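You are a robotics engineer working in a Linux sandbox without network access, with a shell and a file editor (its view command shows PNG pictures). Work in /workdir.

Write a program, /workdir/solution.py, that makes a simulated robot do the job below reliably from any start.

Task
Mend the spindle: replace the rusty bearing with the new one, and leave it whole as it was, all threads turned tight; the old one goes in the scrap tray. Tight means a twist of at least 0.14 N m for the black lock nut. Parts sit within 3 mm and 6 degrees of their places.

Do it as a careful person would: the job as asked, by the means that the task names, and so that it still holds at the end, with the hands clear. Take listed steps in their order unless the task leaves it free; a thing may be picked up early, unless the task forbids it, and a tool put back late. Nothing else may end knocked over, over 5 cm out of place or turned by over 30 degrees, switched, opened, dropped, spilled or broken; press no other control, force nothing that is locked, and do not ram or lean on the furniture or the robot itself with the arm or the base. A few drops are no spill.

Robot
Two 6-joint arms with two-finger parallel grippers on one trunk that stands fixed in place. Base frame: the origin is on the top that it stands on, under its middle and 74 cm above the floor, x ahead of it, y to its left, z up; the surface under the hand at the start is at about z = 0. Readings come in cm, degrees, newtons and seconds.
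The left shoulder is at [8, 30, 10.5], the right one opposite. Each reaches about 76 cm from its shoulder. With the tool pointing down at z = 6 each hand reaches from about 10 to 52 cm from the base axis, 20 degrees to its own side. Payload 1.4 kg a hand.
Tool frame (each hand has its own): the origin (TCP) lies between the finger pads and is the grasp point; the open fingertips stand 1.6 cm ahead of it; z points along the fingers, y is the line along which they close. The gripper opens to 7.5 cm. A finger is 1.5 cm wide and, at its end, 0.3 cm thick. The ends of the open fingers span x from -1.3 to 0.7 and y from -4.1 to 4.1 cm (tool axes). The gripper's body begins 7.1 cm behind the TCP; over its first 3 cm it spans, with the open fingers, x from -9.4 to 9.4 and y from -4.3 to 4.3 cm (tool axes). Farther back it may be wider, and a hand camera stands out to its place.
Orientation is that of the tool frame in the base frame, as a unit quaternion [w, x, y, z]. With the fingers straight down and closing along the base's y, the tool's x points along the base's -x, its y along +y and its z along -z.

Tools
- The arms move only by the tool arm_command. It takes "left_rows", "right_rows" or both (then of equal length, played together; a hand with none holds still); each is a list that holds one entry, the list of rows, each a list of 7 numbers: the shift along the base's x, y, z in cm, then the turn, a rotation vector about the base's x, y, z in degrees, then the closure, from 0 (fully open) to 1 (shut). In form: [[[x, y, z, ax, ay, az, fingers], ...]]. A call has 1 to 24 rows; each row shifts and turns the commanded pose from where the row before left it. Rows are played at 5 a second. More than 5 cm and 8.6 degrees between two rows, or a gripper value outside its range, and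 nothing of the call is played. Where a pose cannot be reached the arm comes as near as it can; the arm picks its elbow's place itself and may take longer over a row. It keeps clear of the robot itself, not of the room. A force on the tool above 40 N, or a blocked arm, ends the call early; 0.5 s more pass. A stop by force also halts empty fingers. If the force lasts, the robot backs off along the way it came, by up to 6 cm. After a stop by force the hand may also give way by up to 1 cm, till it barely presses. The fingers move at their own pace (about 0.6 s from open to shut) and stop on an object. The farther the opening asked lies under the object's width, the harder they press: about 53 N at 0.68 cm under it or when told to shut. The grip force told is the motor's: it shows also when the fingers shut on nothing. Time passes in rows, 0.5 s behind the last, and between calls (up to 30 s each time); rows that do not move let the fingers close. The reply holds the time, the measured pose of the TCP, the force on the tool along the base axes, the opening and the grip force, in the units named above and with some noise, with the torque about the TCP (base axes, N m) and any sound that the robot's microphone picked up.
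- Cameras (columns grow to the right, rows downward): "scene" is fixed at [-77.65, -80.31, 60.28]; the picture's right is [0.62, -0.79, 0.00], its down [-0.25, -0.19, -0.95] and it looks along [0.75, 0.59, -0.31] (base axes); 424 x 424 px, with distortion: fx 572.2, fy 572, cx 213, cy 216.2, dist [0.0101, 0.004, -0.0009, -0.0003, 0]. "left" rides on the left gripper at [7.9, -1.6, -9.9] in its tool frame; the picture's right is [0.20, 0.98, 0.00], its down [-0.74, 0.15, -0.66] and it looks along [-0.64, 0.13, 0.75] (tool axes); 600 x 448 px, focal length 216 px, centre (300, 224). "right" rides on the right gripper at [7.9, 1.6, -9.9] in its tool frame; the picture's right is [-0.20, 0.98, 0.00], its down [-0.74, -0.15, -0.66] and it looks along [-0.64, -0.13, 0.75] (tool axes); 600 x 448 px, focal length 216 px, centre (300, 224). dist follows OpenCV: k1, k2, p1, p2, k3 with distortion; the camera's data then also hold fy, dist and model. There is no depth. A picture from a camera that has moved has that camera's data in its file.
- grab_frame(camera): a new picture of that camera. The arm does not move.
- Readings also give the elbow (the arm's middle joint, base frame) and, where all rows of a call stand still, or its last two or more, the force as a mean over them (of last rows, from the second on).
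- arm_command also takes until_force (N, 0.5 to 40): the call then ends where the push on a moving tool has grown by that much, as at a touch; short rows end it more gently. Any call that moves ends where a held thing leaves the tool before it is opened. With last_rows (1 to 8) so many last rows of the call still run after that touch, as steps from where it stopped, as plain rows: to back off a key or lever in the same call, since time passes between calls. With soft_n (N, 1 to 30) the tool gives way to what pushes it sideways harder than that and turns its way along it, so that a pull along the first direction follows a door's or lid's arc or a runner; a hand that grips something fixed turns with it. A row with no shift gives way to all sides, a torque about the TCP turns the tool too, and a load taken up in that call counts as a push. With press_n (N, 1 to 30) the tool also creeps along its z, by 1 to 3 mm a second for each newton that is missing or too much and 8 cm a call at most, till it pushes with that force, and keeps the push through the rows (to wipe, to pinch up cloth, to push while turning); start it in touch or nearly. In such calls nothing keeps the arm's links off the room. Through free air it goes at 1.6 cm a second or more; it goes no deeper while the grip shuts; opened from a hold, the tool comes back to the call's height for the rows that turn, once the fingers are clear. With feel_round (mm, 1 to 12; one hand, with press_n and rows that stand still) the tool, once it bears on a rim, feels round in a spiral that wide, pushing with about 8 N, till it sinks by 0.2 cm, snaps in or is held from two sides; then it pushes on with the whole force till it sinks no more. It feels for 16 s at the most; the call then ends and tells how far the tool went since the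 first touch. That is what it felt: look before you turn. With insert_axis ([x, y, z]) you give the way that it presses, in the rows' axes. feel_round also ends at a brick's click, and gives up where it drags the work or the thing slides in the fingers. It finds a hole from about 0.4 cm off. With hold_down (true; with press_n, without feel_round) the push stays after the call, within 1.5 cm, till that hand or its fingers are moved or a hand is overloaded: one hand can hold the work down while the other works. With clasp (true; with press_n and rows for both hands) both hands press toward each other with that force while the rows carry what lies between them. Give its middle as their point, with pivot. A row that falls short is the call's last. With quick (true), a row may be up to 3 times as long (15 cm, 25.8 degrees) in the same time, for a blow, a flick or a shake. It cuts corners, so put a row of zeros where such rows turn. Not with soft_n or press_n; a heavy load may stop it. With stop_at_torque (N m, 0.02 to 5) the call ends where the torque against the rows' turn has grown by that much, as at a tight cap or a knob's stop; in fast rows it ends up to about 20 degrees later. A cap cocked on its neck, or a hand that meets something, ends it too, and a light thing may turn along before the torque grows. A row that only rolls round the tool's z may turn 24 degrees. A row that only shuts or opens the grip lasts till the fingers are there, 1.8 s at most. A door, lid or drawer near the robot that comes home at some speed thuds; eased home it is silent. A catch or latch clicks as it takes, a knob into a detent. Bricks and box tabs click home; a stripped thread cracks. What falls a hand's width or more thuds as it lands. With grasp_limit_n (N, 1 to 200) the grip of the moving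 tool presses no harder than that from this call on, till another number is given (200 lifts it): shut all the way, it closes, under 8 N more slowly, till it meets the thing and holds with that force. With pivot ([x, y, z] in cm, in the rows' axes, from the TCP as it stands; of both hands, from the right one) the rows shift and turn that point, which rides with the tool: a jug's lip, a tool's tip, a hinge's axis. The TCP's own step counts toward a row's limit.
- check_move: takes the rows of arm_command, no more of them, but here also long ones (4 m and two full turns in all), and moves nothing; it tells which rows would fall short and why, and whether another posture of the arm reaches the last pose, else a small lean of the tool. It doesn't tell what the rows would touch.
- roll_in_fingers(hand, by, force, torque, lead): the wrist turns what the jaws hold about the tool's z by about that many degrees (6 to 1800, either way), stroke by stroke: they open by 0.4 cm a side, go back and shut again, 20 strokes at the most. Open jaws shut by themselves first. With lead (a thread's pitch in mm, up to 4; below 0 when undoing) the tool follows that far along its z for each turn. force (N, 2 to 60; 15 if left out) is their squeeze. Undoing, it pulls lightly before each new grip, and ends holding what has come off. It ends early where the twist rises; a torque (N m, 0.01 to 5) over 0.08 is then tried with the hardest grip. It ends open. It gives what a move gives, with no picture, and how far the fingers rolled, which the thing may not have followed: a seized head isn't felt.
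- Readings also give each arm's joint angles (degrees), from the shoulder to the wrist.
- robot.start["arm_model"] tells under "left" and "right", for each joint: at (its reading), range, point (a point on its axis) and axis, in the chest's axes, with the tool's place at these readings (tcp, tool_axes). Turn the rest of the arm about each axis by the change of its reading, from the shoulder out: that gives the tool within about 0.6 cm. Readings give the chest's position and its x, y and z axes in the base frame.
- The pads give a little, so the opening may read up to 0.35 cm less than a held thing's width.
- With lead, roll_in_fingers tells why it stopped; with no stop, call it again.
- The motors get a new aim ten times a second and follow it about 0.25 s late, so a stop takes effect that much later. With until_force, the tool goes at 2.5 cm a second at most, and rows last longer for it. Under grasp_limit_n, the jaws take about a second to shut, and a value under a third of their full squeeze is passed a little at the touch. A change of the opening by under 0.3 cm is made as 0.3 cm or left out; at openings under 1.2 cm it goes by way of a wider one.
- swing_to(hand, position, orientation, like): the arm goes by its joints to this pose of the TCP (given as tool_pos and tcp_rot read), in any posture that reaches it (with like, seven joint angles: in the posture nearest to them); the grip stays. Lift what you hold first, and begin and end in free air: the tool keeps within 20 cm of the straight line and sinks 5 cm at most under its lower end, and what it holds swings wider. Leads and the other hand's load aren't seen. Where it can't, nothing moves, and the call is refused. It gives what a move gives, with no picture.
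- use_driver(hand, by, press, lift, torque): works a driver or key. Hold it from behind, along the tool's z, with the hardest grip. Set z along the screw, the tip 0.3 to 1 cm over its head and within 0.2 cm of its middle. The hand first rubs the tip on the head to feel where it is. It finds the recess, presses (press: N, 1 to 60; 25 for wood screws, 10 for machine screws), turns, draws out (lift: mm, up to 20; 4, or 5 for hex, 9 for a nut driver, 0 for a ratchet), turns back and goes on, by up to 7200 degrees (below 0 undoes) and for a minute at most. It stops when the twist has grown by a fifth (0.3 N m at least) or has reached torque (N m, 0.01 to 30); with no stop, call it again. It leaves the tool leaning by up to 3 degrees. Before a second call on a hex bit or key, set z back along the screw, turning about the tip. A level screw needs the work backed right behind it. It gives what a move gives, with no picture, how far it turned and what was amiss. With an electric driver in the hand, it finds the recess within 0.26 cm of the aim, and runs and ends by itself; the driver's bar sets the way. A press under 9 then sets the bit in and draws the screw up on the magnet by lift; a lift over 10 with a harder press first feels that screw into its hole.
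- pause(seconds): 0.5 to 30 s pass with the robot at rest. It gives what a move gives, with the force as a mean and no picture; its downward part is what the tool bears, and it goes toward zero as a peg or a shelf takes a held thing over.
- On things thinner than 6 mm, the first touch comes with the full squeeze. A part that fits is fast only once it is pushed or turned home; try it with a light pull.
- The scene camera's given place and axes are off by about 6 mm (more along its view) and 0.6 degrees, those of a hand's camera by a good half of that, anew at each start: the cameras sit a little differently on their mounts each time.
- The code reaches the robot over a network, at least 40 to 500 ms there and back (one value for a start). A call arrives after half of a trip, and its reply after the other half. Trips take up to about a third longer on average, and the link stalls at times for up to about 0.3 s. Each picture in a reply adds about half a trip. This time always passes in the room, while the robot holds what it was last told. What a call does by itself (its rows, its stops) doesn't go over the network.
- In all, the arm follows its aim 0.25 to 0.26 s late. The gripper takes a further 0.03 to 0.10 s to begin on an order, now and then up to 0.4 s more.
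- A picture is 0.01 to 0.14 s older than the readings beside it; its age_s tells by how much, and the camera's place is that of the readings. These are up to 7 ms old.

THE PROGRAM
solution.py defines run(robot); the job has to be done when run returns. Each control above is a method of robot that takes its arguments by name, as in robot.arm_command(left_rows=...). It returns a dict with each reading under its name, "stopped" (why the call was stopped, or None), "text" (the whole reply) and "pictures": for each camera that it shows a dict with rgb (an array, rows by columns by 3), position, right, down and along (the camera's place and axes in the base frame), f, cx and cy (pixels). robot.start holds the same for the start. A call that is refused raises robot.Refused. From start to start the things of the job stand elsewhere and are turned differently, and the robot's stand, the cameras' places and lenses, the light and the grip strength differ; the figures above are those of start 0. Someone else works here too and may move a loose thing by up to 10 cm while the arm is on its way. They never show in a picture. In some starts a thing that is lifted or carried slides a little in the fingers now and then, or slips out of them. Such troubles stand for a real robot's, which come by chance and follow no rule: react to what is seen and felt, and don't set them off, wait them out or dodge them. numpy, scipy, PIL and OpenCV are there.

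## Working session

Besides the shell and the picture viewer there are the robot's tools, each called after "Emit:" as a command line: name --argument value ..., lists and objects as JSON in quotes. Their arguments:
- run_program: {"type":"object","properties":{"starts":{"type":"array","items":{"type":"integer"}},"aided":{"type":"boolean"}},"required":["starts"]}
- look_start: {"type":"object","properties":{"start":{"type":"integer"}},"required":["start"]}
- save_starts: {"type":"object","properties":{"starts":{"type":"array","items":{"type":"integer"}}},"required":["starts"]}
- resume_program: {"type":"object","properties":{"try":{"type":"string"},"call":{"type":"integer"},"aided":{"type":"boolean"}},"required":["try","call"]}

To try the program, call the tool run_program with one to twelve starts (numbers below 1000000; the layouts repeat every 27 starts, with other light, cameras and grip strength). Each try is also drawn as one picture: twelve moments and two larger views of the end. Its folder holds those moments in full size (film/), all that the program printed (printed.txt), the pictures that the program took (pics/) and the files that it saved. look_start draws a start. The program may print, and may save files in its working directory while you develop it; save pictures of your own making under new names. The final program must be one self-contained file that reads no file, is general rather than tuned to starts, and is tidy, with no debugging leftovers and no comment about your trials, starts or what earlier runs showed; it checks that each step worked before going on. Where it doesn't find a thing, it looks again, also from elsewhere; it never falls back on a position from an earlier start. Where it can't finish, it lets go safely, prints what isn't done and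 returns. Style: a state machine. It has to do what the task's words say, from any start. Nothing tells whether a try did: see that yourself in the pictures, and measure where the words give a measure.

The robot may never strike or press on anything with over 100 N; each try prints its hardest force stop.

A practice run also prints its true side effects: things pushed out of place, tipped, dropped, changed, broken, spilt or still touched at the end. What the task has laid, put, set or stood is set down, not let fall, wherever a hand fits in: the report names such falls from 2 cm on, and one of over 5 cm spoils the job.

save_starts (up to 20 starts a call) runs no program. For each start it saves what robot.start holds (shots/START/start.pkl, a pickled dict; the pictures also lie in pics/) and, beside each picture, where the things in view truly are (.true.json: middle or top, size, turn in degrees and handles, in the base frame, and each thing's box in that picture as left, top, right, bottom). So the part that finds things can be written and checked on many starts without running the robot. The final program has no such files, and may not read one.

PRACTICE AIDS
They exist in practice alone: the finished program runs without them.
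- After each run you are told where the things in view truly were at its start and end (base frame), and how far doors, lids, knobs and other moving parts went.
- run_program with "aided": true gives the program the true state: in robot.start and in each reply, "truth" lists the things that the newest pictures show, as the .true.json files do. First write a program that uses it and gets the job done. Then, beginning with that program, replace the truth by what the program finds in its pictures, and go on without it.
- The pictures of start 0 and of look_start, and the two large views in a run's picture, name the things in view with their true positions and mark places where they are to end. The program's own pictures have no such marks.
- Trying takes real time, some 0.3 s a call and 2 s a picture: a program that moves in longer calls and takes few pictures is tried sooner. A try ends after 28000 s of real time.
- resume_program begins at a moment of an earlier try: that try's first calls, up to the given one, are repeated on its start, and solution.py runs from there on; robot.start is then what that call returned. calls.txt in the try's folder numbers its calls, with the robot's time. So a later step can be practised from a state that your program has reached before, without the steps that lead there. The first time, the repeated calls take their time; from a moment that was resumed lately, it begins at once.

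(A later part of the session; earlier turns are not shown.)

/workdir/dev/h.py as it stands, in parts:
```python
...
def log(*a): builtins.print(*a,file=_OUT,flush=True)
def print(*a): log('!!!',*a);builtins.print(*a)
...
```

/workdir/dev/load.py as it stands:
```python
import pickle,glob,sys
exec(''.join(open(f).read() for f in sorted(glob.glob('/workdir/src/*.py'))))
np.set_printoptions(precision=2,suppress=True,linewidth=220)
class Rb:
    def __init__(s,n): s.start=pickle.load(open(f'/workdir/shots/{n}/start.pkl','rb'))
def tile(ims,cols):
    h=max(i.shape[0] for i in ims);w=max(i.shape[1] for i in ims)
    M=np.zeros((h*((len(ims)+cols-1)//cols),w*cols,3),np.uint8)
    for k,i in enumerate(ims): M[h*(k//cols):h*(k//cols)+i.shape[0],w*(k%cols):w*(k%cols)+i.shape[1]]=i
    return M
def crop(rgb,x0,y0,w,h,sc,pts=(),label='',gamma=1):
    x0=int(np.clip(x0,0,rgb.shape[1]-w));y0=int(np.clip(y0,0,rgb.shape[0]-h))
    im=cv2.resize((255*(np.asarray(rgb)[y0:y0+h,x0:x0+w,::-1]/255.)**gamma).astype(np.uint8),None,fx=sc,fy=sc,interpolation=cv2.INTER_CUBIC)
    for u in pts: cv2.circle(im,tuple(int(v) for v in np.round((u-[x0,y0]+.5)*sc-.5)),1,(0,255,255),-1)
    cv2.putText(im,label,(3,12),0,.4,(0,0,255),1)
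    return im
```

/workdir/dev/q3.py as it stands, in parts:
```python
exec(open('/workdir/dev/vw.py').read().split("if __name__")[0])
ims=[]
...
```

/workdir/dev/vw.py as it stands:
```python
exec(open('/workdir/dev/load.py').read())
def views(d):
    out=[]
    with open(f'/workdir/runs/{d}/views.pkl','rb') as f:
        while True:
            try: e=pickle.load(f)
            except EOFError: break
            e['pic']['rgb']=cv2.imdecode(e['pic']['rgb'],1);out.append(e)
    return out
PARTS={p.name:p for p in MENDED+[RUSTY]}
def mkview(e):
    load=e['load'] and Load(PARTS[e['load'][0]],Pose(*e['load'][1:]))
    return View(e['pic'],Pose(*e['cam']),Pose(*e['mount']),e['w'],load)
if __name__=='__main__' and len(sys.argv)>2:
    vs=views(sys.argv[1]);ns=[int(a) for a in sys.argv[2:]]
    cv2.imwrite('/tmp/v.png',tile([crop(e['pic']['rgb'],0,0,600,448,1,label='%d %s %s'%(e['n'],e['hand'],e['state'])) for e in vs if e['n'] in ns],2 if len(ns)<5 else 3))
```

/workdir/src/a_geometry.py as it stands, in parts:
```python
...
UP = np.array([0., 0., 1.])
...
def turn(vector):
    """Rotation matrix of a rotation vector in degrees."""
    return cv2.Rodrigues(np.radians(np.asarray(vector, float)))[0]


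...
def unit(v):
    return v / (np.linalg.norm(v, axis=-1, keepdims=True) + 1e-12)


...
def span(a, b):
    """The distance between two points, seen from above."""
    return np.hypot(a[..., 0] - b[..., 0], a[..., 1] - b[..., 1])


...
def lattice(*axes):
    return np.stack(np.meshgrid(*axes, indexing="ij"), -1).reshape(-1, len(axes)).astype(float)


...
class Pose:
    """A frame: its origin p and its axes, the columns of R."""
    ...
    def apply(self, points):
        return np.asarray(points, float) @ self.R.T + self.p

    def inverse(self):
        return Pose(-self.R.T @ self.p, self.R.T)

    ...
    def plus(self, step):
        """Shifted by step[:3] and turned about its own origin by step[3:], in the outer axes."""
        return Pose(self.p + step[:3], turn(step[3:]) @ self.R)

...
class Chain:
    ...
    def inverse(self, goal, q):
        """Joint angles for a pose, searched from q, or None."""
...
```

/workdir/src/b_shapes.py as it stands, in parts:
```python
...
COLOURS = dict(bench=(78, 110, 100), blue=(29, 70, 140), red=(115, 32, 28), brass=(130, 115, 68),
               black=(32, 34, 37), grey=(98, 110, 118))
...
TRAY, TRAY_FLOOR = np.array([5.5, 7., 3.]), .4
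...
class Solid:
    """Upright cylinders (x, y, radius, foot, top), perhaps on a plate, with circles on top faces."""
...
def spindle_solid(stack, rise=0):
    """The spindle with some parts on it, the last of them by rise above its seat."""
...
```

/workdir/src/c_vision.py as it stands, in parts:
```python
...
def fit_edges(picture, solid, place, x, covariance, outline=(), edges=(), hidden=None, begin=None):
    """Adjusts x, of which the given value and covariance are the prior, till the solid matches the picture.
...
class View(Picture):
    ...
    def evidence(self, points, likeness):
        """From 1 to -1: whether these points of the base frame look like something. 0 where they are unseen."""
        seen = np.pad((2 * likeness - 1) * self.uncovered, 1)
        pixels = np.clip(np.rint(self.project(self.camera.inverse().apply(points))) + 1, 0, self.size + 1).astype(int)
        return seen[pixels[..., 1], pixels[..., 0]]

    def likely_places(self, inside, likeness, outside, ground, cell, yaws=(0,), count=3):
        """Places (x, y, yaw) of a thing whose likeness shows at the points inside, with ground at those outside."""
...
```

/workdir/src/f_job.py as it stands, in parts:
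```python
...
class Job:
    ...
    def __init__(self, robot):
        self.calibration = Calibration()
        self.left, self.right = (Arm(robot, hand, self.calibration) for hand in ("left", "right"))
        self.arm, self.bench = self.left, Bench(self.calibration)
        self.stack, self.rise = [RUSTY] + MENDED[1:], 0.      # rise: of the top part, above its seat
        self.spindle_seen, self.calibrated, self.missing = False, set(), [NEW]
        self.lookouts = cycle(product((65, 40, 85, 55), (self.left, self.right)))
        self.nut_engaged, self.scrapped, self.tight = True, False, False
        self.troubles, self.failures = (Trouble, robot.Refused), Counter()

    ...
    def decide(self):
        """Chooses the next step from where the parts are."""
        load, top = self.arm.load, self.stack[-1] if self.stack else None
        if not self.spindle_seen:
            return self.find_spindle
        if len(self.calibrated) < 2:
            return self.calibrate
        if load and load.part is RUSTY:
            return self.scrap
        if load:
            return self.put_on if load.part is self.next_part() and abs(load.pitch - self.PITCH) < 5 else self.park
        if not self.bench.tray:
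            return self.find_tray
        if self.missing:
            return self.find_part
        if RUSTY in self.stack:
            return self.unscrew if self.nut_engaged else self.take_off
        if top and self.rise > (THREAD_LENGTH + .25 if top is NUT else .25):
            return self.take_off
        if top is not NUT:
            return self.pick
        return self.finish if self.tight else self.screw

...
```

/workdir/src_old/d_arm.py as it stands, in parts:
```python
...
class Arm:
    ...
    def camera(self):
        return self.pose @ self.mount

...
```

```bash
cd /workdir && python3 dev/vw.py 017_start5 14 34 65 45; cat > dev/q4.py <<'EOF'
exec(open('/workdir/dev/vw.py').read().split("if __name__")[0])
import os
rows=[]
for d in sorted(glob.glob('/workdir/runs/01[67]_start*')):
    s=os.path.basename(d)
    for e in views(s):
        if e['state'] in('calibrate','scrap','find_part') and not(s=='017_start3' and e['n']>225):
            v=mkview(e)
            inside = lattice(*np.outer(TRAY[:2] - 1, np.linspace(-1, 1, 5)), [2])
            outside = lattice(*np.outer(TRAY[:2] + 2.5, np.linspace(-1, 1, 5)), [1.5])
            outside = outside[(np.abs(outside[:, :2]) > TRAY[:2]).any(1)]
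            pose_of = lambda x: Pose([x[0], x[1], x[3]], turn(UP * x[2]))
            for place in v.likely_places(inside, v.red, outside, v.bench, 1., range(-90, 90, 15), 2):
                fit = fit_edges(v, Solid([], TRAY), lambda x: v.camera.inverse() @ pose_of(x), np.r_[place, 0], np.diag([2, 2, 12, .6]) ** 2, (16, 12, 8, 6, 4, 4), (), v.behind_hand)
                ei=v.evidence(pose_of(fit.x).apply(inside), v.red);eo=v.evidence(pose_of(fit.x).apply(outside), v.bench)
                true=abs(fit.x[0]-21)<4 and fit.x[1]<-20
                rows.append((true,s,e['n'],e['state'],e['hand'],fit.x,fit.support,fit.count,ei.mean(),np.abs(ei).mean(),eo.mean(),span(v.camera.p,fit.x),v.camera.p[2]))
pickle.dump(rows,open('/tmp/trays.pkl','wb'))
for r in sorted(rows,key=lambda r:(r[0],r[6])):
    if (not r[0] and r[6]>.4) or (r[0] and (r[6]<.8 or r[8]<.7)): print(r[0],*r[1:6],' '.join('%.2f'%x for x in r[6:]))
print(sum(r[0] for r in rows),len(rows))
EOF
export OMP_NUM_THREADS=1; python3 dev/q4.py | cut -c1-130 | awk 'NR<=200' > /tmp/o.txt; wc -l /tmp/o.txt; grep ^False /tmp/o.txt | tail -14; grep ^True /tmp/o.txt | head -40; tail -1 /tmp/o.txt
```

```text
200 /tmp/o.txt
False 017_start9 25 calibrate right [15.86 -6.04 90.28 -0.32] 0.57 129.00 -1.00 1.00 0.91 21.31 28.06
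False 017_start3 20 calibrate left [ 50.8   48.66 -57.83   0.21] 0.58 81.00 0.48 0.48 0.62 44.07 28.07
False 017_start25 20 calibrate left [ 52.02  47.46 -58.66   0.15] 0.59 85.00 0.36 0.36 0.44 44.73 28.21
False 017_start25 20 calibrate left [ 52.5   47.8  -57.83  -0.14] 0.59 86.00 0.36 0.36 0.43 45.31 28.21
False 017_start21 20 calibrate left [ 50.57  48.3  -56.39   0.16] 0.59 74.00 0.28 0.28 0.62 43.06 28.11
False 017_start5 36 calibrate left [ 50.41  48.06 -57.12   0.17] 0.60 77.00 0.44 0.44 0.56 42.86 27.88
False 017_start3 20 calibrate left [ 51.15  48.94 -56.18  -0.  ] 0.60 83.00 0.44 0.44 0.55 44.51 28.07
False 017_start26 36 calibrate left [47.89 39.91 12.74  0.31] 0.61 61.00 0.40 0.40 0.03 43.22 28.35
False 016_start25 16 calibrate left [ 52.45  46.66 -60.07   0.19] 0.61 89.00 0.28 0.36 0.50 44.66 28.22
False 017_start9 18 calibrate left [ 49.31  38.77 -76.1    0.52] 0.61 59.00 0.40 0.40 0.03 43.61 27.89
False 017_start22 20 calibrate left [ 50.13  47.8  -58.14   0.37] 0.63 73.00 0.32 0.32 0.38 42.80 28.20
False 017_start22 20 calibrate left [ 50.77  48.21 -57.95   0.02] 0.67 73.00 0.32 0.32 0.44 43.55 28.20
False 016_start2 14 calibrate left [ 49.54  39.41 -75.41   0.2 ] 0.67 58.00 0.36 0.36 0.12 44.14 27.71
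False 017_start24 18 calibrate left [ 51.42  39.1  -76.5    0.23] 0.68 59.00 0.40 0.40 0.02 45.22 27.54
True 016_start11 33 calibrate right [ 18.98 -75.43 -72.68  -0.  ] 0.00 96.00 -0.60 0.60 0.75 43.17 28.33
True 016_start23 33 calibrate right [ 18.79 -76.52 -60.     0.  ] 0.00 67.00 -0.52 0.52 0.81 43.57 27.96
True 016_start3 33 calibrate right [ 20.37 -75.09 -74.67  -0.  ] 0.00 91.00 -0.52 0.52 0.84 42.97 27.95
True 017_start13 37 calibrate right [ 20.01 -75.32 -74.8   -0.  ] 0.00 89.00 -0.52 0.52 0.85 42.76 28.01
True 017_start21 37 calibrate right [ 19.78 -76.85 -89.15   0.02] 0.00 85.00 -0.56 0.56 0.62 44.29 28.01
True 017_start25 37 calibrate right [ 19.02 -73.67 -89.74   0.01] 0.00 122.00 -0.60 0.60 0.75 40.94 28.03
True 017_start3 37 calibrate right [ 19.34 -76.01 -60.     0.  ] 0.00 85.00 -0.60 0.60 0.88 43.74 27.91
True 017_start5 53 calibrate right [ 19.61 -77.72 -60.     0.  ] 0.00 67.00 -0.52 0.52 0.81 45.71 28.57
True 017_start5 53 calibrate right [ 18.18 -73.73 -89.13  -0.02] 0.00 97.00 -0.60 0.60 0.81 41.53 28.57
True 017_start9 33 calibrate right [ 24.8  -32.51 -15.     0.  ] 0.00 57.00 -0.12 0.52 0.50 19.24 28.01
True 016_start27 198 scrap right [ 23.71 -41.12  39.76  -0.02] 0.04 90.00 0.52 0.60 0.38 18.42 18.08
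True 017_start17 214 scrap right [ 24.42 -40.15 -43.22   0.04] 0.05 100.00 0.28 0.76 0.56 17.83 17.67
True 016_start1 274 scrap right [ 20.4  -32.83  45.08   0.02] 0.05 79.00 0.56 0.80 0.38 8.96 18.10
True 016_start1 17 calibrate right [ 21.68 -29.71  24.17  -0.08] 0.05 59.00 -0.12 0.44 0.44 14.30 27.86
True 016_start1 301 scrap right [ 24.37 -34.45  56.36  -0.29] 0.06 90.00 0.28 0.68 0.31 12.63 13.80
True 016_start25 33 calibrate right [ 18.76 -74.57 -72.11  -0.01] 0.06 89.00 -0.60 0.60 0.81 41.85 28.27
True 017_start28 219 scrap right [ 24.32 -39.61 -43.03  -0.02] 0.06 103.00 0.36 0.76 0.44 16.37 17.31
True 016_start1 282 scrap right [ 19.75 -35.58 -44.04   0.06] 0.06 96.00 0.68 1.00 0.44 10.54 18.08
True 016_start23 14 calibrate left [ 19.86 -20.99 -61.82   0.28] 0.06 63.00 -0.20 0.44 0.23 46.33 27.85
True 016_start27 206 scrap right [ 22.6  -39.44 -42.74  -0.37] 0.06 109.00 0.40 0.80 0.11 16.29 12.84
True 016_start1 307 scrap right [ 20.35 -35.14 -44.04   0.1 ] 0.06 93.00 0.60 1.00 0.47 10.08 19.21
True 016_start20 33 calibrate right [ 17.76 -73.95 -71.    -0.01] 0.07 90.00 -0.64 0.64 0.86 40.72 27.89
True 017_start22 217 scrap right [ 21.56 -27.06 -37.11   0.01] 0.07 113.00 0.56 0.88 0.38 13.45 12.36
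True 016_start2 29 calibrate right [ 24.05 -34.17  45.53  -0.06] 0.07 42.00 -0.04 0.36 0.38 18.77 27.61
True 016_start1 291 scrap right [ 19.84 -35.58 -46.19   0.09] 0.07 96.00 0.52 1.00 0.50 10.54 18.11
True 017_start22 37 calibrate right [ 19.03 -74.81 -72.3   -0.01] 0.08 91.00 -0.60 0.60 0.75 41.86 27.79
True 016_start1 311 scrap right [ 18.97 -37.24  43.33   0.05] 0.08 103.00 0.48 0.96 0.50 9.61 25.11
True 016_start1 284 scrap right [ 19.96 -32.42 -68.42  -0.25] 0.08 73.00 0.32 0.80 0.38 8.26 13.07
True 016_start27 200 scrap right [ 19.25 -36.16 -45.49  -0.15] 0.08 107.00 0.32 0.80 0.25 11.58 13.03
True 017_start24 16 calibrate left [ 24.35 -28.59  74.31  -0.07] 0.08 107.00 -0.36 0.52 0.69 36.76 26.62
True 016_start1 258 scrap right [ 24.26 -37.76 -47.91  -0.02] 0.09 105.00 0.44 0.84 0.56 15.26 17.46
True 016_start20 34 find_part right [ 18.04 -73.86 -70.33  -0.01] 0.09 93.00 -0.56 0.56 0.75 40.67 27.89
True 016_start20 231 scrap right [ 22.61 -23.59 -48.1    0.05] 0.09 93.00 0.52 0.76 0.19 11.50 12.79
True 016_start2 33 calibrate right [ 23.29 -38.4   61.89  -0.01] 0.10 84.00 0.20 0.84 0.62 12.49 27.55
True 016_start2 12 calibrate left [ 23.34 -28.    77.73  -0.05] 0.10 110.00 -0.36 0.68 0.75 36.96 26.83
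True 017_start28 25 calibrate right [ 23.55 -38.48  68.5   -0.03] 0.10 88.00 0.20 0.84 0.56 12.67 27.92
True 016_start11 215 scrap right [ 19.35 -22.89 -61.78  -0.25] 0.10 86.00 0.32 0.80 0.25 11.20 12.94
True 017_start17 216 scrap right [ 20.23 -35.69 -14.02   0.19] 0.11 120.00 0.56 0.72 0.44 11.76 12.78
True 016_start4 30 calibrate left [ 23.93 -31.8  -91.82  -0.  ] 0.11 110.00 -0.28 0.60 0.69 35.78 26.61
True 016_start1 260 scrap right [ 20.34 -36.05 -14.97   0.22] 0.11 90.00 0.60 0.76 0.44 11.29 12.46
True 017_start25 224 scrap right [ 21.67 -24.52 -91.8   -0.13] 0.56 91.00 0.52 0.60 0.25 13.59 12.46
```

View /tmp/v.png

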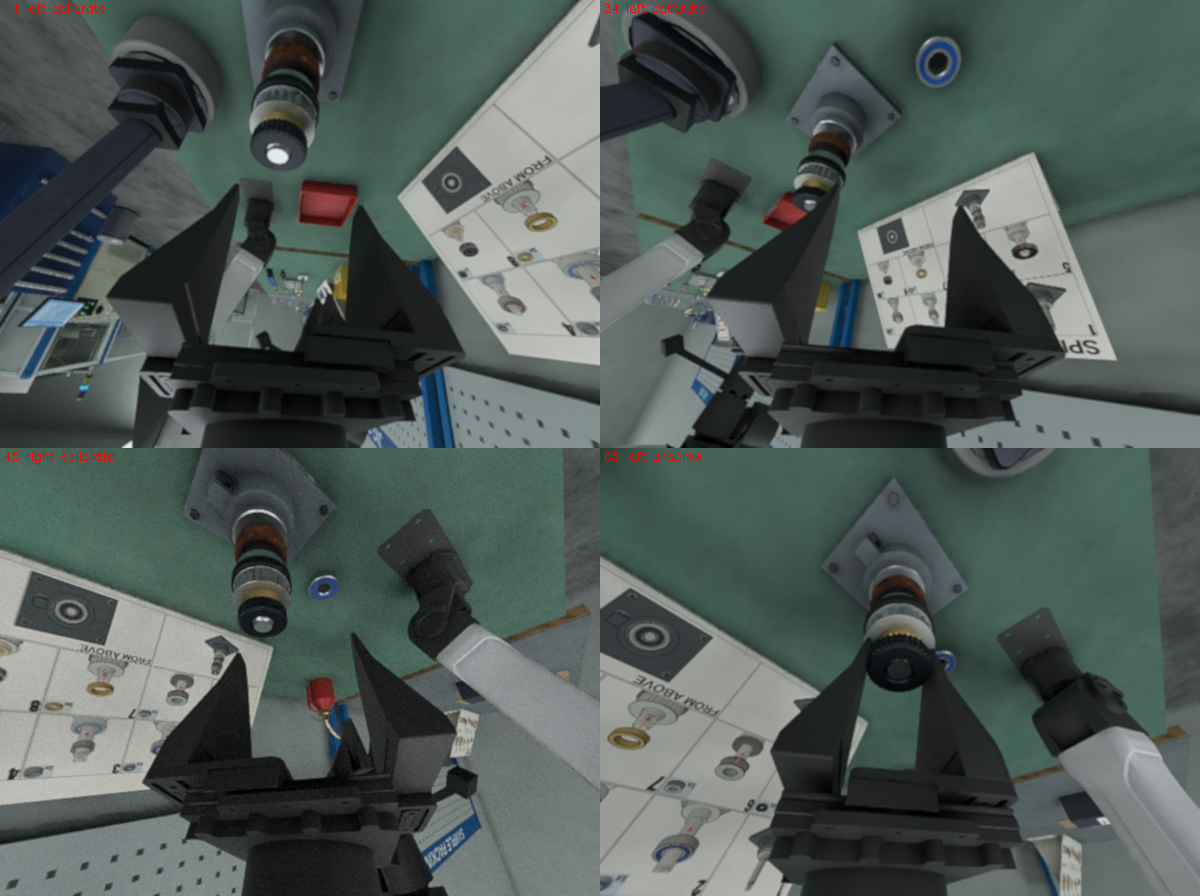

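```bash
cd /workdir && python3 - <<'EOF'
import pickle,numpy as np,glob,re
np.set_printoptions(precision=2,suppress=True,linewidth=200)
rows=pickle.load(open('/tmp/trays.pkl','rb'))
good=lambda r:abs(r[5][0]-21)<2.5 and min(abs(r[5][1]-y) for y in(-25,-35,-40))<2.5 and abs((r[5][2]+90)%180-90)<8
for name,sel in (('near calib',lambda r:r[3]!='scrap' and r[11]<30),('far calib',lambda r:r[3]!='scrap' and r[11]>=30),('scrap hi',lambda r:r[3]=='scrap' and r[12]>16),('scrap lo',lambda r:r[3]=='scrap' and r[12]<=16)):
    g=np.array([(r[6],r[7],r[8],r[8]/r[9],r[10],r[5][3]) for r in rows if sel(r) and good(r) and r[6]>.4]);print(name,len(g));print(np.percentile(g,[0,10,50,100],axis=0))
for r in rows:
    if not good(r) and r[6]>.5 and r[8]>.2 and r[11]<36: print(r[1:6],np.array(r[6:]))
print('start: spindle min/med L R | held sup, rate | match sup, rate | shaft rate')
for d in sorted(glob.glob('runs/01[567]_start*')):
    t=open(d+'/log.txt').read()
    f=lambda p:np.array([float(x) for x in re.findall(p,t)] or [9])
    sp=f(r'spindle \d+ True sup ([\d.]+)');fs=f(r'spindle \d+ False sup ([\d.]+)')
    print(d[5:].ljust(12),'%.2f %.2f (false max %.2f)'%(sp.min(),np.median(sp),fs.max()),'| %.2f %.2f'%(f(r'held \d+ True.*? sup ([\d.]+)').min(),f(r'held \d+ True rate ([\d.]+)').min()),len(re.findall(r'held \d+ False',t)),'| %.2f %.2f'%(f(r'match \d+ [a-z ]+\[.*? sup ([\d.]+)').min(),f(r'match \d+ [a-z ]+\[.*? rate ([\d.]+)').min()),'| %.2f'%f(r'shaft \d+ [a-z ]+\[.*? rate ([\d.]+)').min(),'feel',t.count('feel'))
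EOF
```

```text
near calib 63
[[  0.41  61.     0.44   0.58   0.38   0.02]
 [  0.92  68.2    0.6    1.     0.5    0.16]
 [  0.97  79.     0.76   1.     0.56   0.37]
 [  1.   126.     1.     1.     0.81   0.84]]
far calib 111
[[  0.48  56.     0.16   0.82  -0.06   0.07]
 [  0.73  70.     0.44   1.     0.08   0.29]
 [  0.93 127.     0.96   1.     0.38   0.67]
 [  1.   159.     1.     1.     0.75   1.27]]
scrap hi 41
[[  0.78  74.     0.8    1.     0.31  -0.14]
 [  0.84  82.     0.84   1.     0.44   0.  ]
 [  0.9   90.     0.88   1.     0.56   0.2 ]
 [  1.   189.     1.     1.     0.75   0.67]]
scrap lo 42
[[  0.64  84.     0.68   0.75   0.15  -0.28]
 [  0.75  88.2    0.68   0.83   0.38  -0.2 ]
 [  0.85 108.     0.76   0.92   0.44   0.01]
 [  0.97 142.     0.88   1.     0.69   0.42]]
('016_start1', 21, 'calibrate', 'right', array([ 19.41, -37.59, -90.03,  -0.05])) [ 0.68 78.    0.48  0.64  0.5   8.69 27.84]
('016_start1', 287, 'scrap', 'right', array([ 22.76, -34.19, -90.2 ,  -0.02])) [  0.65 158.     0.76   0.84   0.25   9.88  25.11]
('016_start1', 295, 'scrap', 'right', array([ 22.75, -34.21, -90.38,  -0.03])) [  0.63 160.     0.76   0.84   0.25   9.88  25.13]
('016_start11', 21, 'calibrate', 'right', array([ 19.5 , -23.95, -91.28,  -0.1 ])) [ 0.77 65.    0.4   0.56  0.56 13.7  28.47]
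('016_start11', 31, 'calibrate', 'right', array([ 18.64, -24.58, -90.23,   0.1 ])) [ 0.7  66.    0.6   0.6   0.31  7.95 28.23]
('016_start11', 213, 'scrap', 'right', array([ 18.76, -24.38, -90.62,   0.03])) [ 0.61 83.    0.76  0.84  0.31 10.4  17.59]
('016_start2', 33, 'calibrate', 'right', array([ 18.85, -36.96, -88.87,  -0.07])) [ 0.74 72.    0.52  0.6   0.5   7.84 27.55]
('016_start20', 44, 'find_part', 'right', array([ 21.02, -22.55, -86.77,   0.03])) [ 0.63 65.    0.44  0.68  0.5  16.51 25.05]
('016_start23', 21, 'calibrate', 'right', array([ 20.7 , -23.34, -87.62,  -0.02])) [ 0.79 62.    0.44  0.52  0.44 14.76 27.75]
('016_start23', 201, 'scrap', 'right', array([ 20.13, -23.33, -87.76,  -0.19])) [ 0.53 72.    0.64  0.8   0.31  9.9  17.56]
('016_start23', 203, 'scrap', 'right', array([ 23.01, -23.17, -87.96,   0.01])) [ 0.54 83.    0.52  0.68  0.24 12.51 12.91]
('016_start25', 21, 'calibrate', 'right', array([ 19.15, -24.58, -93.11,   0.01])) [ 0.72 75.    0.56  0.72  0.56 13.37 28.67]
('016_start27', 31, 'calibrate', 'right', array([ 19.94, -38.05,  89.28,  -0.31])) [ 0.72 74.    0.68  0.68  0.29 13.02 28.24]
('016_start27', 33, 'calibrate', 'right', array([ 19.34, -37.51, -89.77,   0.01])) [ 0.66 82.    0.56  0.72  0.62  8.84 28.3 ]
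('016_start3', 21, 'calibrate', 'right', array([ 19.74, -23.88, -90.89,   0.05])) [ 0.74 72.    0.6   0.76  0.56 14.82 27.94]
('016_start3', 31, 'calibrate', 'right', array([ 18.85, -27.13, -90.34,   0.08])) [ 0.75 67.    0.6   0.6   0.31  7.06 27.82]
('016_start4', 19, 'calibrate', 'right', array([ 21.23, -38.98, -89.78,   0.06])) [ 0.66 82.    0.8   0.8   0.38 14.31 28.13]
('017_start13', 33, 'calibrate', 'right', array([ 19.18, -24.08, -90.99,   0.03])) [ 0.64 73.    0.6   0.68  0.31 11.06 27.8 ]
('017_start17', 37, 'calibrate', 'right', array([ 19.48, -37.21, -88.5 ,  -0.04])) [ 0.66 80.    0.52  0.68  0.5   8.85 28.39]
('017_start21', 205, 'scrap', 'right', array([ 20.96, -27.22,  89.13,  -0.17])) [ 0.51 96.    0.76  0.84  0.31 13.95 17.04]
('017_start22', 25, 'calibrate', 'right', array([ 19.93, -23.89, -90.27,  -0.08])) [ 0.76 71.    0.52  0.68  0.56 14.05 28.07]
('017_start22', 211, 'scrap', 'right', array([ 22.06, -23.99, -90.03,   0.02])) [ 0.55 88.    0.48  0.64  0.38 12.94 12.5 ]
('017_start24', 37, 'calibrate', 'right', array([ 17.58, -37.18, -91.75,  -0.05])) [ 0.84 63.    0.52  0.6   0.5   6.77 27.54]
('017_start24', 222, 'scrap', 'right', array([ 19.49, -30.28,  -2.55,  -0.24])) [ 0.66 58.    0.48  0.64  0.31  7.   12.18]
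('017_start25', 224, 'scrap', 'right', array([ 21.67, -24.52, -91.8 ,  -0.13])) [ 0.56 91.    0.52  0.6   0.25 13.59 12.46]
('017_start26', 23, 'calibrate', 'right', array([ 18.3 , -37.06, -91.52,   0.13])) [ 0.71 70.    0.6   0.6   0.31 11.19 27.72]
('017_start26', 25, 'calibrate', 'right', array([ 18.34, -37.48, -91.03,  -0.06])) [ 0.84 64.    0.48  0.56  0.5   7.26 27.86]
('017_start28', 23, 'calibrate', 'right', array([ 20.33, -37.57, -90.2 ,   0.14])) [ 0.72 74.    0.68  0.68  0.31 12.52 27.68]
('017_start28', 25, 'calibrate', 'right', array([ 19.42, -37.58, -89.7 ,  -0.05])) [ 0.66 80.    0.52  0.68  0.56  8.6  27.92]
('017_start3', 25, 'calibrate', 'right', array([ 19.91, -23.82, -90.96,  -0.11])) [ 0.7  77.    0.6   0.76  0.56 14.5  27.68]
('017_start3', 35, 'calibrate', 'right', array([ 18.82, -27.15, -90.74,   0.1 ])) [ 0.75 67.    0.6   0.6   0.31  7.39 27.86]
('017_start5', 41, 'calibrate', 'right', array([ 20.16, -23.96, -89.87,  -0.12])) [ 0.76 68.    0.44  0.6   0.56 14.58 28.59]
('017_start5', 49, 'calibrate', 'right', array([ 19.63, -24.06, -89.99,   0.07])) [ 0.69 78.    0.6   0.76  0.5  12.07 28.38]
('017_start7', 23, 'calibrate', 'right', array([ 21.25, -38.72, -88.85,   0.04])) [ 0.64 81.    0.8   0.8   0.38 14.07 27.35]
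('017_start9', 35, 'calibrate', 'right', array([ 18.8 , -36.73, -90.01,   0.15])) [ 0.72 72.    0.6   0.6   0.31 11.47 27.73]
('017_start9', 37, 'calibrate', 'right', array([ 18.76, -35.99, -89.75,  -0.05])) [ 0.78 69.    0.52  0.6   0.5   7.52 27.95]
('017_start9', 204, 'scrap', 'right', array([ 21.73, -33.49, -90.41,  -0.02])) [ 0.51 99.    0.44  0.84  0.5  11.64 12.39]
start: spindle min/med L R | held sup, rate | match sup, rate | shaft rate
015_start0   0.58 0.73 (false max 9.00) | 0.67 0.63 0 | 0.66 0.75 | 0.50 feel 13
015_start12  0.62 0.74 (false max 9.00) | 0.64 0.60 0 | 0.67 0.70 | 0.57 feel 5
016_start1   0.58 0.72 (false max 0.41) | 0.67 0.61 0 | 0.61 0.74 | 0.50 feel 0
016_start11  0.63 0.72 (false max 9.00) | 0.66 0.62 0 | 0.65 0.71 | 0.56 feel 0
016_start17  0.64 0.73 (false max 9.00) | 0.65 0.61 0 | 0.68 0.75 | 0.56 feel 0
016_start2   0.65 0.73 (false max 9.00) | 0.59 0.62 0 | 0.59 0.74 | 0.47 feel 1
016_start20  0.61 0.73 (false max 9.00) | 0.63 0.65 0 | 0.67 0.69 | 0.49 feel 1
016_start23  0.63 0.72 (false max 9.00) | 0.68 0.62 0 | 0.67 0.75 | 0.55 feel 0
016_start24  0.58 0.58 (false max 0.21) | 9.00 9.00 0 | 9.00 9.00 | 9.00 feel 0
016_start25  0.63 0.71 (false max 9.00) | 0.69 0.65 0 | 0.70 0.79 | 0.54 feel 0
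016_start27  0.63 0.75 (false max 9.00) | 0.67 0.65 0 | 0.69 0.69 | 0.50 feel 0
016_start3   0.65 0.70 (false max 9.00) | 0.56 0.61 0 | 0.66 0.77 | 0.47 feel 0
016_start4   0.60 0.70 (false max 0.16) | 0.62 0.59 0 | 0.67 0.71 | 0.58 feel 1
016_start7   0.71 0.71 (false max 0.26) | 9.00 9.00 0 | 9.00 9.00 | 9.00 feel 0
017_start13  0.55 0.68 (false max 9.00) | 0.56 0.60 0 | 0.56 0.74 | 0.53 feel 1
017_start17  0.64 0.72 (false max 9.00) | 0.58 0.62 0 | 0.56 0.68 | 0.54 feel 3
017_start21  0.55 0.63 (false max 0.49) | 0.52 0.55 0 | 0.53 0.74 | 0.52 feel 0
017_start22  0.66 0.76 (false max 9.00) | 0.64 0.64 0 | 0.68 0.75 | 0.55 feel 0
017_start24  0.54 0.64 (false max 0.24) | 0.56 0.60 0 | 0.47 0.70 | 0.50 feel 0
017_start25  0.60 0.71 (false max 9.00) | 0.63 0.59 0 | 0.66 0.74 | 0.55 feel 0
017_start26  0.58 0.74 (false max 0.29) | 0.66 0.64 0 | 0.56 0.74 | 0.45 feel 2
017_start28  0.59 0.73 (false max 0.38) | 0.68 0.62 0 | 0.63 0.68 | 0.47 feel 0
017_start3   0.64 0.72 (false max 9.00) | 0.66 0.58 2 | 0.70 0.72 | 0.55 feel 0
017_start5   0.51 0.61 (false max 0.50) | 9.00 9.00 0 | 0.78 0.87 | 0.68 feel 0
017_start7   0.62 0.73 (false max 0.26) | 0.64 0.65 0 | 0.62 0.65 | 0.43 feel 0
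017_start9   0.61 0.71 (false max 9.00) | 0.63 0.60 0 | 0.61 0.68 | 0.44 feel 1
```

```bash
cd /workdir && grep -h "spindle .* False" runs/016_start1/log.txt runs/017_start{28,21,26}/log.txt | cut -c1-120; cat > dev/q5.py <<'EOF'
exec(open('/workdir/dev/vw.py').read().split("if __name__")[0])
rng=np.random.default_rng(0)
def prep(v,gain,sharp):
    rgb=v.rgb
    if gain: rgb=rgb*np.mean(COLOURS['bench'])/np.median(rgb[v.bench>.9],0).mean()
    sm=cv2.GaussianBlur(rgb,(0,0),.6) if sharp==0 else rgb
    if sharp>1: sm=sm+(sharp-1)*(sm-cv2.GaussianBlur(sm,(0,0),1.2))
    green=sm[...,1]-(sm[...,0]+sm[...,2])/2
    v.channels=np.dstack([.58*sm,1.5*green]).astype(np.float32)
for s in ['017_start5','017_start21','017_start24','017_start22','017_start13','016_start4']:
    vs=[e for e in views(s) if e['state'] in('calibrate','unscrew')]
    for h in('left','right'):
        es=[e for e in vs if e['hand']==h];res={};
        for e in es[:4]+es[7:11]:
            v=mkview(e);S=Pose([*e['x'][:2],0],turn(UP*e['x'][2]));ex=S.inverse()@v.camera
            so=spindle_solid([PARTS[n] for n in e['stack']],e['rise'])
            for var in((0,0),(1,0),(1,1),(1,2)):
                prep(v,*var)
                f=fit_edges(v,so,lambda x:ex.plus(x).inverse(),np.zeros(6),np.diag([.2]*3+[.5]*3)**2,(5,3,2),(1.5,1.2,1,1),v.behind_hand)
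                e2=ex.plus(np.r_[unit(rng.normal(size=3))*.7,0,0,0])
                g=fit_edges(v,so,lambda x:e2.plus(x).inverse(),np.zeros(6),np.diag([.02]*3+[.05]*3)**2,(),(1,),v.behind_hand)
                res.setdefault(var,[]).append((f.support,g.support))
        lum=np.median(v.rgb[v.bench>.9],0).mean();noise=np.median(np.abs((v.rgb-cv2.GaussianBlur(v.rgb,(0,0),1.5))[v.bench>.9]))
        print(s,h,'lum %.0f noise %.2f'%(lum,noise),' | '.join('%s %.2f %.2f off %.2f'%(k,np.min(np.array(r)[:,0]),np.median(np.array(r)[:,0]),np.median(np.array(r)[:,1])) for k,r in res.items()))
EOF
export OMP_NUM_THREADS=1; python3 dev/q5.py
```

```text
   spindle 4 False sup 0.41/719 [ 0.45  3.08 -0.66 -2.32 -3.09 -5.54] S [14.87 -1.45  0.  ]
   spindle 4 False sup 0.37/701 [-6.16  5.64  0.41 -0.14 -0.87  9.98] S [12.87  3.55 15.  ]
   spindle 4 False sup 0.22/735 [-0.81  0.43  0.12 -0.03  1.91  4.42] S [11.87  7.55 30.  ]
   spindle 8 False sup 0.38/756 [ 1.23  2.59 -0.62 -2.31 -2.35 -5.61] S [15.28 -1.87  0.  ]
   spindle 8 False sup 0.17/726 [-0.53 -0.33  0.09 -0.14  0.67  2.  ] S [12.28  7.13 30.  ]
   spindle 8 False sup 0.17/834 [ 0.14  0.27 -0.14 -0.35 -0.43  0.27] S [1.28 0.13 0.  ]
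   spindle 28 False sup 0.35/838 [ 1.1  -0.44 -0.39 -2.59 -2.54 -5.93] S [15.38 -4.86 -0.4 ]
   spindle 14 False sup 0.49/560 [ 0.14 -0.12 -0.03 -0.06  0.11  0.27] S [14.65  4.49  0.33]
   spindle 8 False sup 0.29/580 [-0.32  0.38 -0.42  0.43  0.54  0.16] S [ 15.81  -5.17 -90.  ]
   spindle 8 False sup 0.16/838 [-2.68 -1.11 -0.07  1.44  0.32  4.56] S [-1.19 -3.17  0.  ]
   spindle 8 False sup 0.19/852 [ 3.04 -1.03 -0.02  2.93  0.74 -4.08] S [ -2.19  -7.17 -30.  ]
017_start5 left lum 88 noise 0.48 (0, 0) 0.00 0.59 off 0.19 | (1, 0) 0.00 0.60 off 0.18 | (1, 1) 0.00 0.63 off 0.20 | (1, 2) 0.00 0.67 off 0.36
017_start5 right lum 84 noise 1.57 (0, 0) 0.63 0.65 off 0.27 | (1, 0) 0.64 0.65 off 0.26 | (1, 1) 0.67 0.69 off 0.45 | (1, 2) 0.72 0.73 off 0.59
017_start21 left lum 108 noise 1.27 (0, 0) 0.59 0.62 off 0.26 | (1, 0) 0.58 0.61 off 0.23 | (1, 1) 0.62 0.65 off 0.35 | (1, 2) 0.66 0.71 off 0.55
017_start21 right lum 109 noise 0.99 (0, 0) 0.69 0.74 off 0.26 | (1, 0) 0.68 0.74 off 0.21 | (1, 1) 0.74 0.80 off 0.37 | (1, 2) 0.75 0.83 off 0.48
017_start24 left lum 99 noise 0.77 (0, 0) 0.60 0.63 off 0.17 | (1, 0) 0.58 0.64 off 0.21 | (1, 1) 0.62 0.66 off 0.23 | (1, 2) 0.65 0.69 off 0.42
017_start24 right lum 108 noise 0.56 (0, 0) 0.60 0.72 off 0.21 | (1, 0) 0.61 0.71 off 0.21 | (1, 1) 0.70 0.77 off 0.29 | (1, 2) 0.77 0.80 off 0.40
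017_start22 left lum 95 noise 0.73 (0, 0) 0.71 0.77 off 0.28 | (1, 0) 0.71 0.77 off 0.33 | (1, 1) 0.75 0.81 off 0.42 | (1, 2) 0.78 0.84 off 0.56
017_start22 right lum 117 noise 0.63 (0, 0) 0.68 0.72 off 0.33 | (1, 0) 0.67 0.70 off 0.25 | (1, 1) 0.72 0.76 off 0.28 | (1, 2) 0.75 0.79 off 0.47
017_start13 left lum 92 noise 0.75 (0, 0) 0.68 0.71 off 0.21 | (1, 0) 0.69 0.72 off 0.21 | (1, 1) 0.72 0.76 off 0.33 | (1, 2) 0.75 0.79 off 0.49
017_start13 right lum 97 noise 1.16 (0, 0) 0.59 0.60 off 0.24 | (1, 0) 0.59 0.60 off 0.23 | (1, 1) 0.63 0.64 off 0.32 | (1, 2) 0.65 0.68 off 0.50
016_start4 left lum 92 noise 0.85 (0, 0) 0.72 0.73 off 0.24 | (1, 0) 0.72 0.74 off 0.26 | (1, 1) 0.78 0.79 off 0.39 | (1, 2) 0.80 0.82 off 0.53
016_start4 right lum 109 noise 0.56 (0, 0) 0.67 0.76 off 0.28 | (1, 0) 0.67 0.76 off 0.27 | (1, 1) 0.74 0.81 off 0.39 | (1, 2) 0.78 0.83 off 0.51
```

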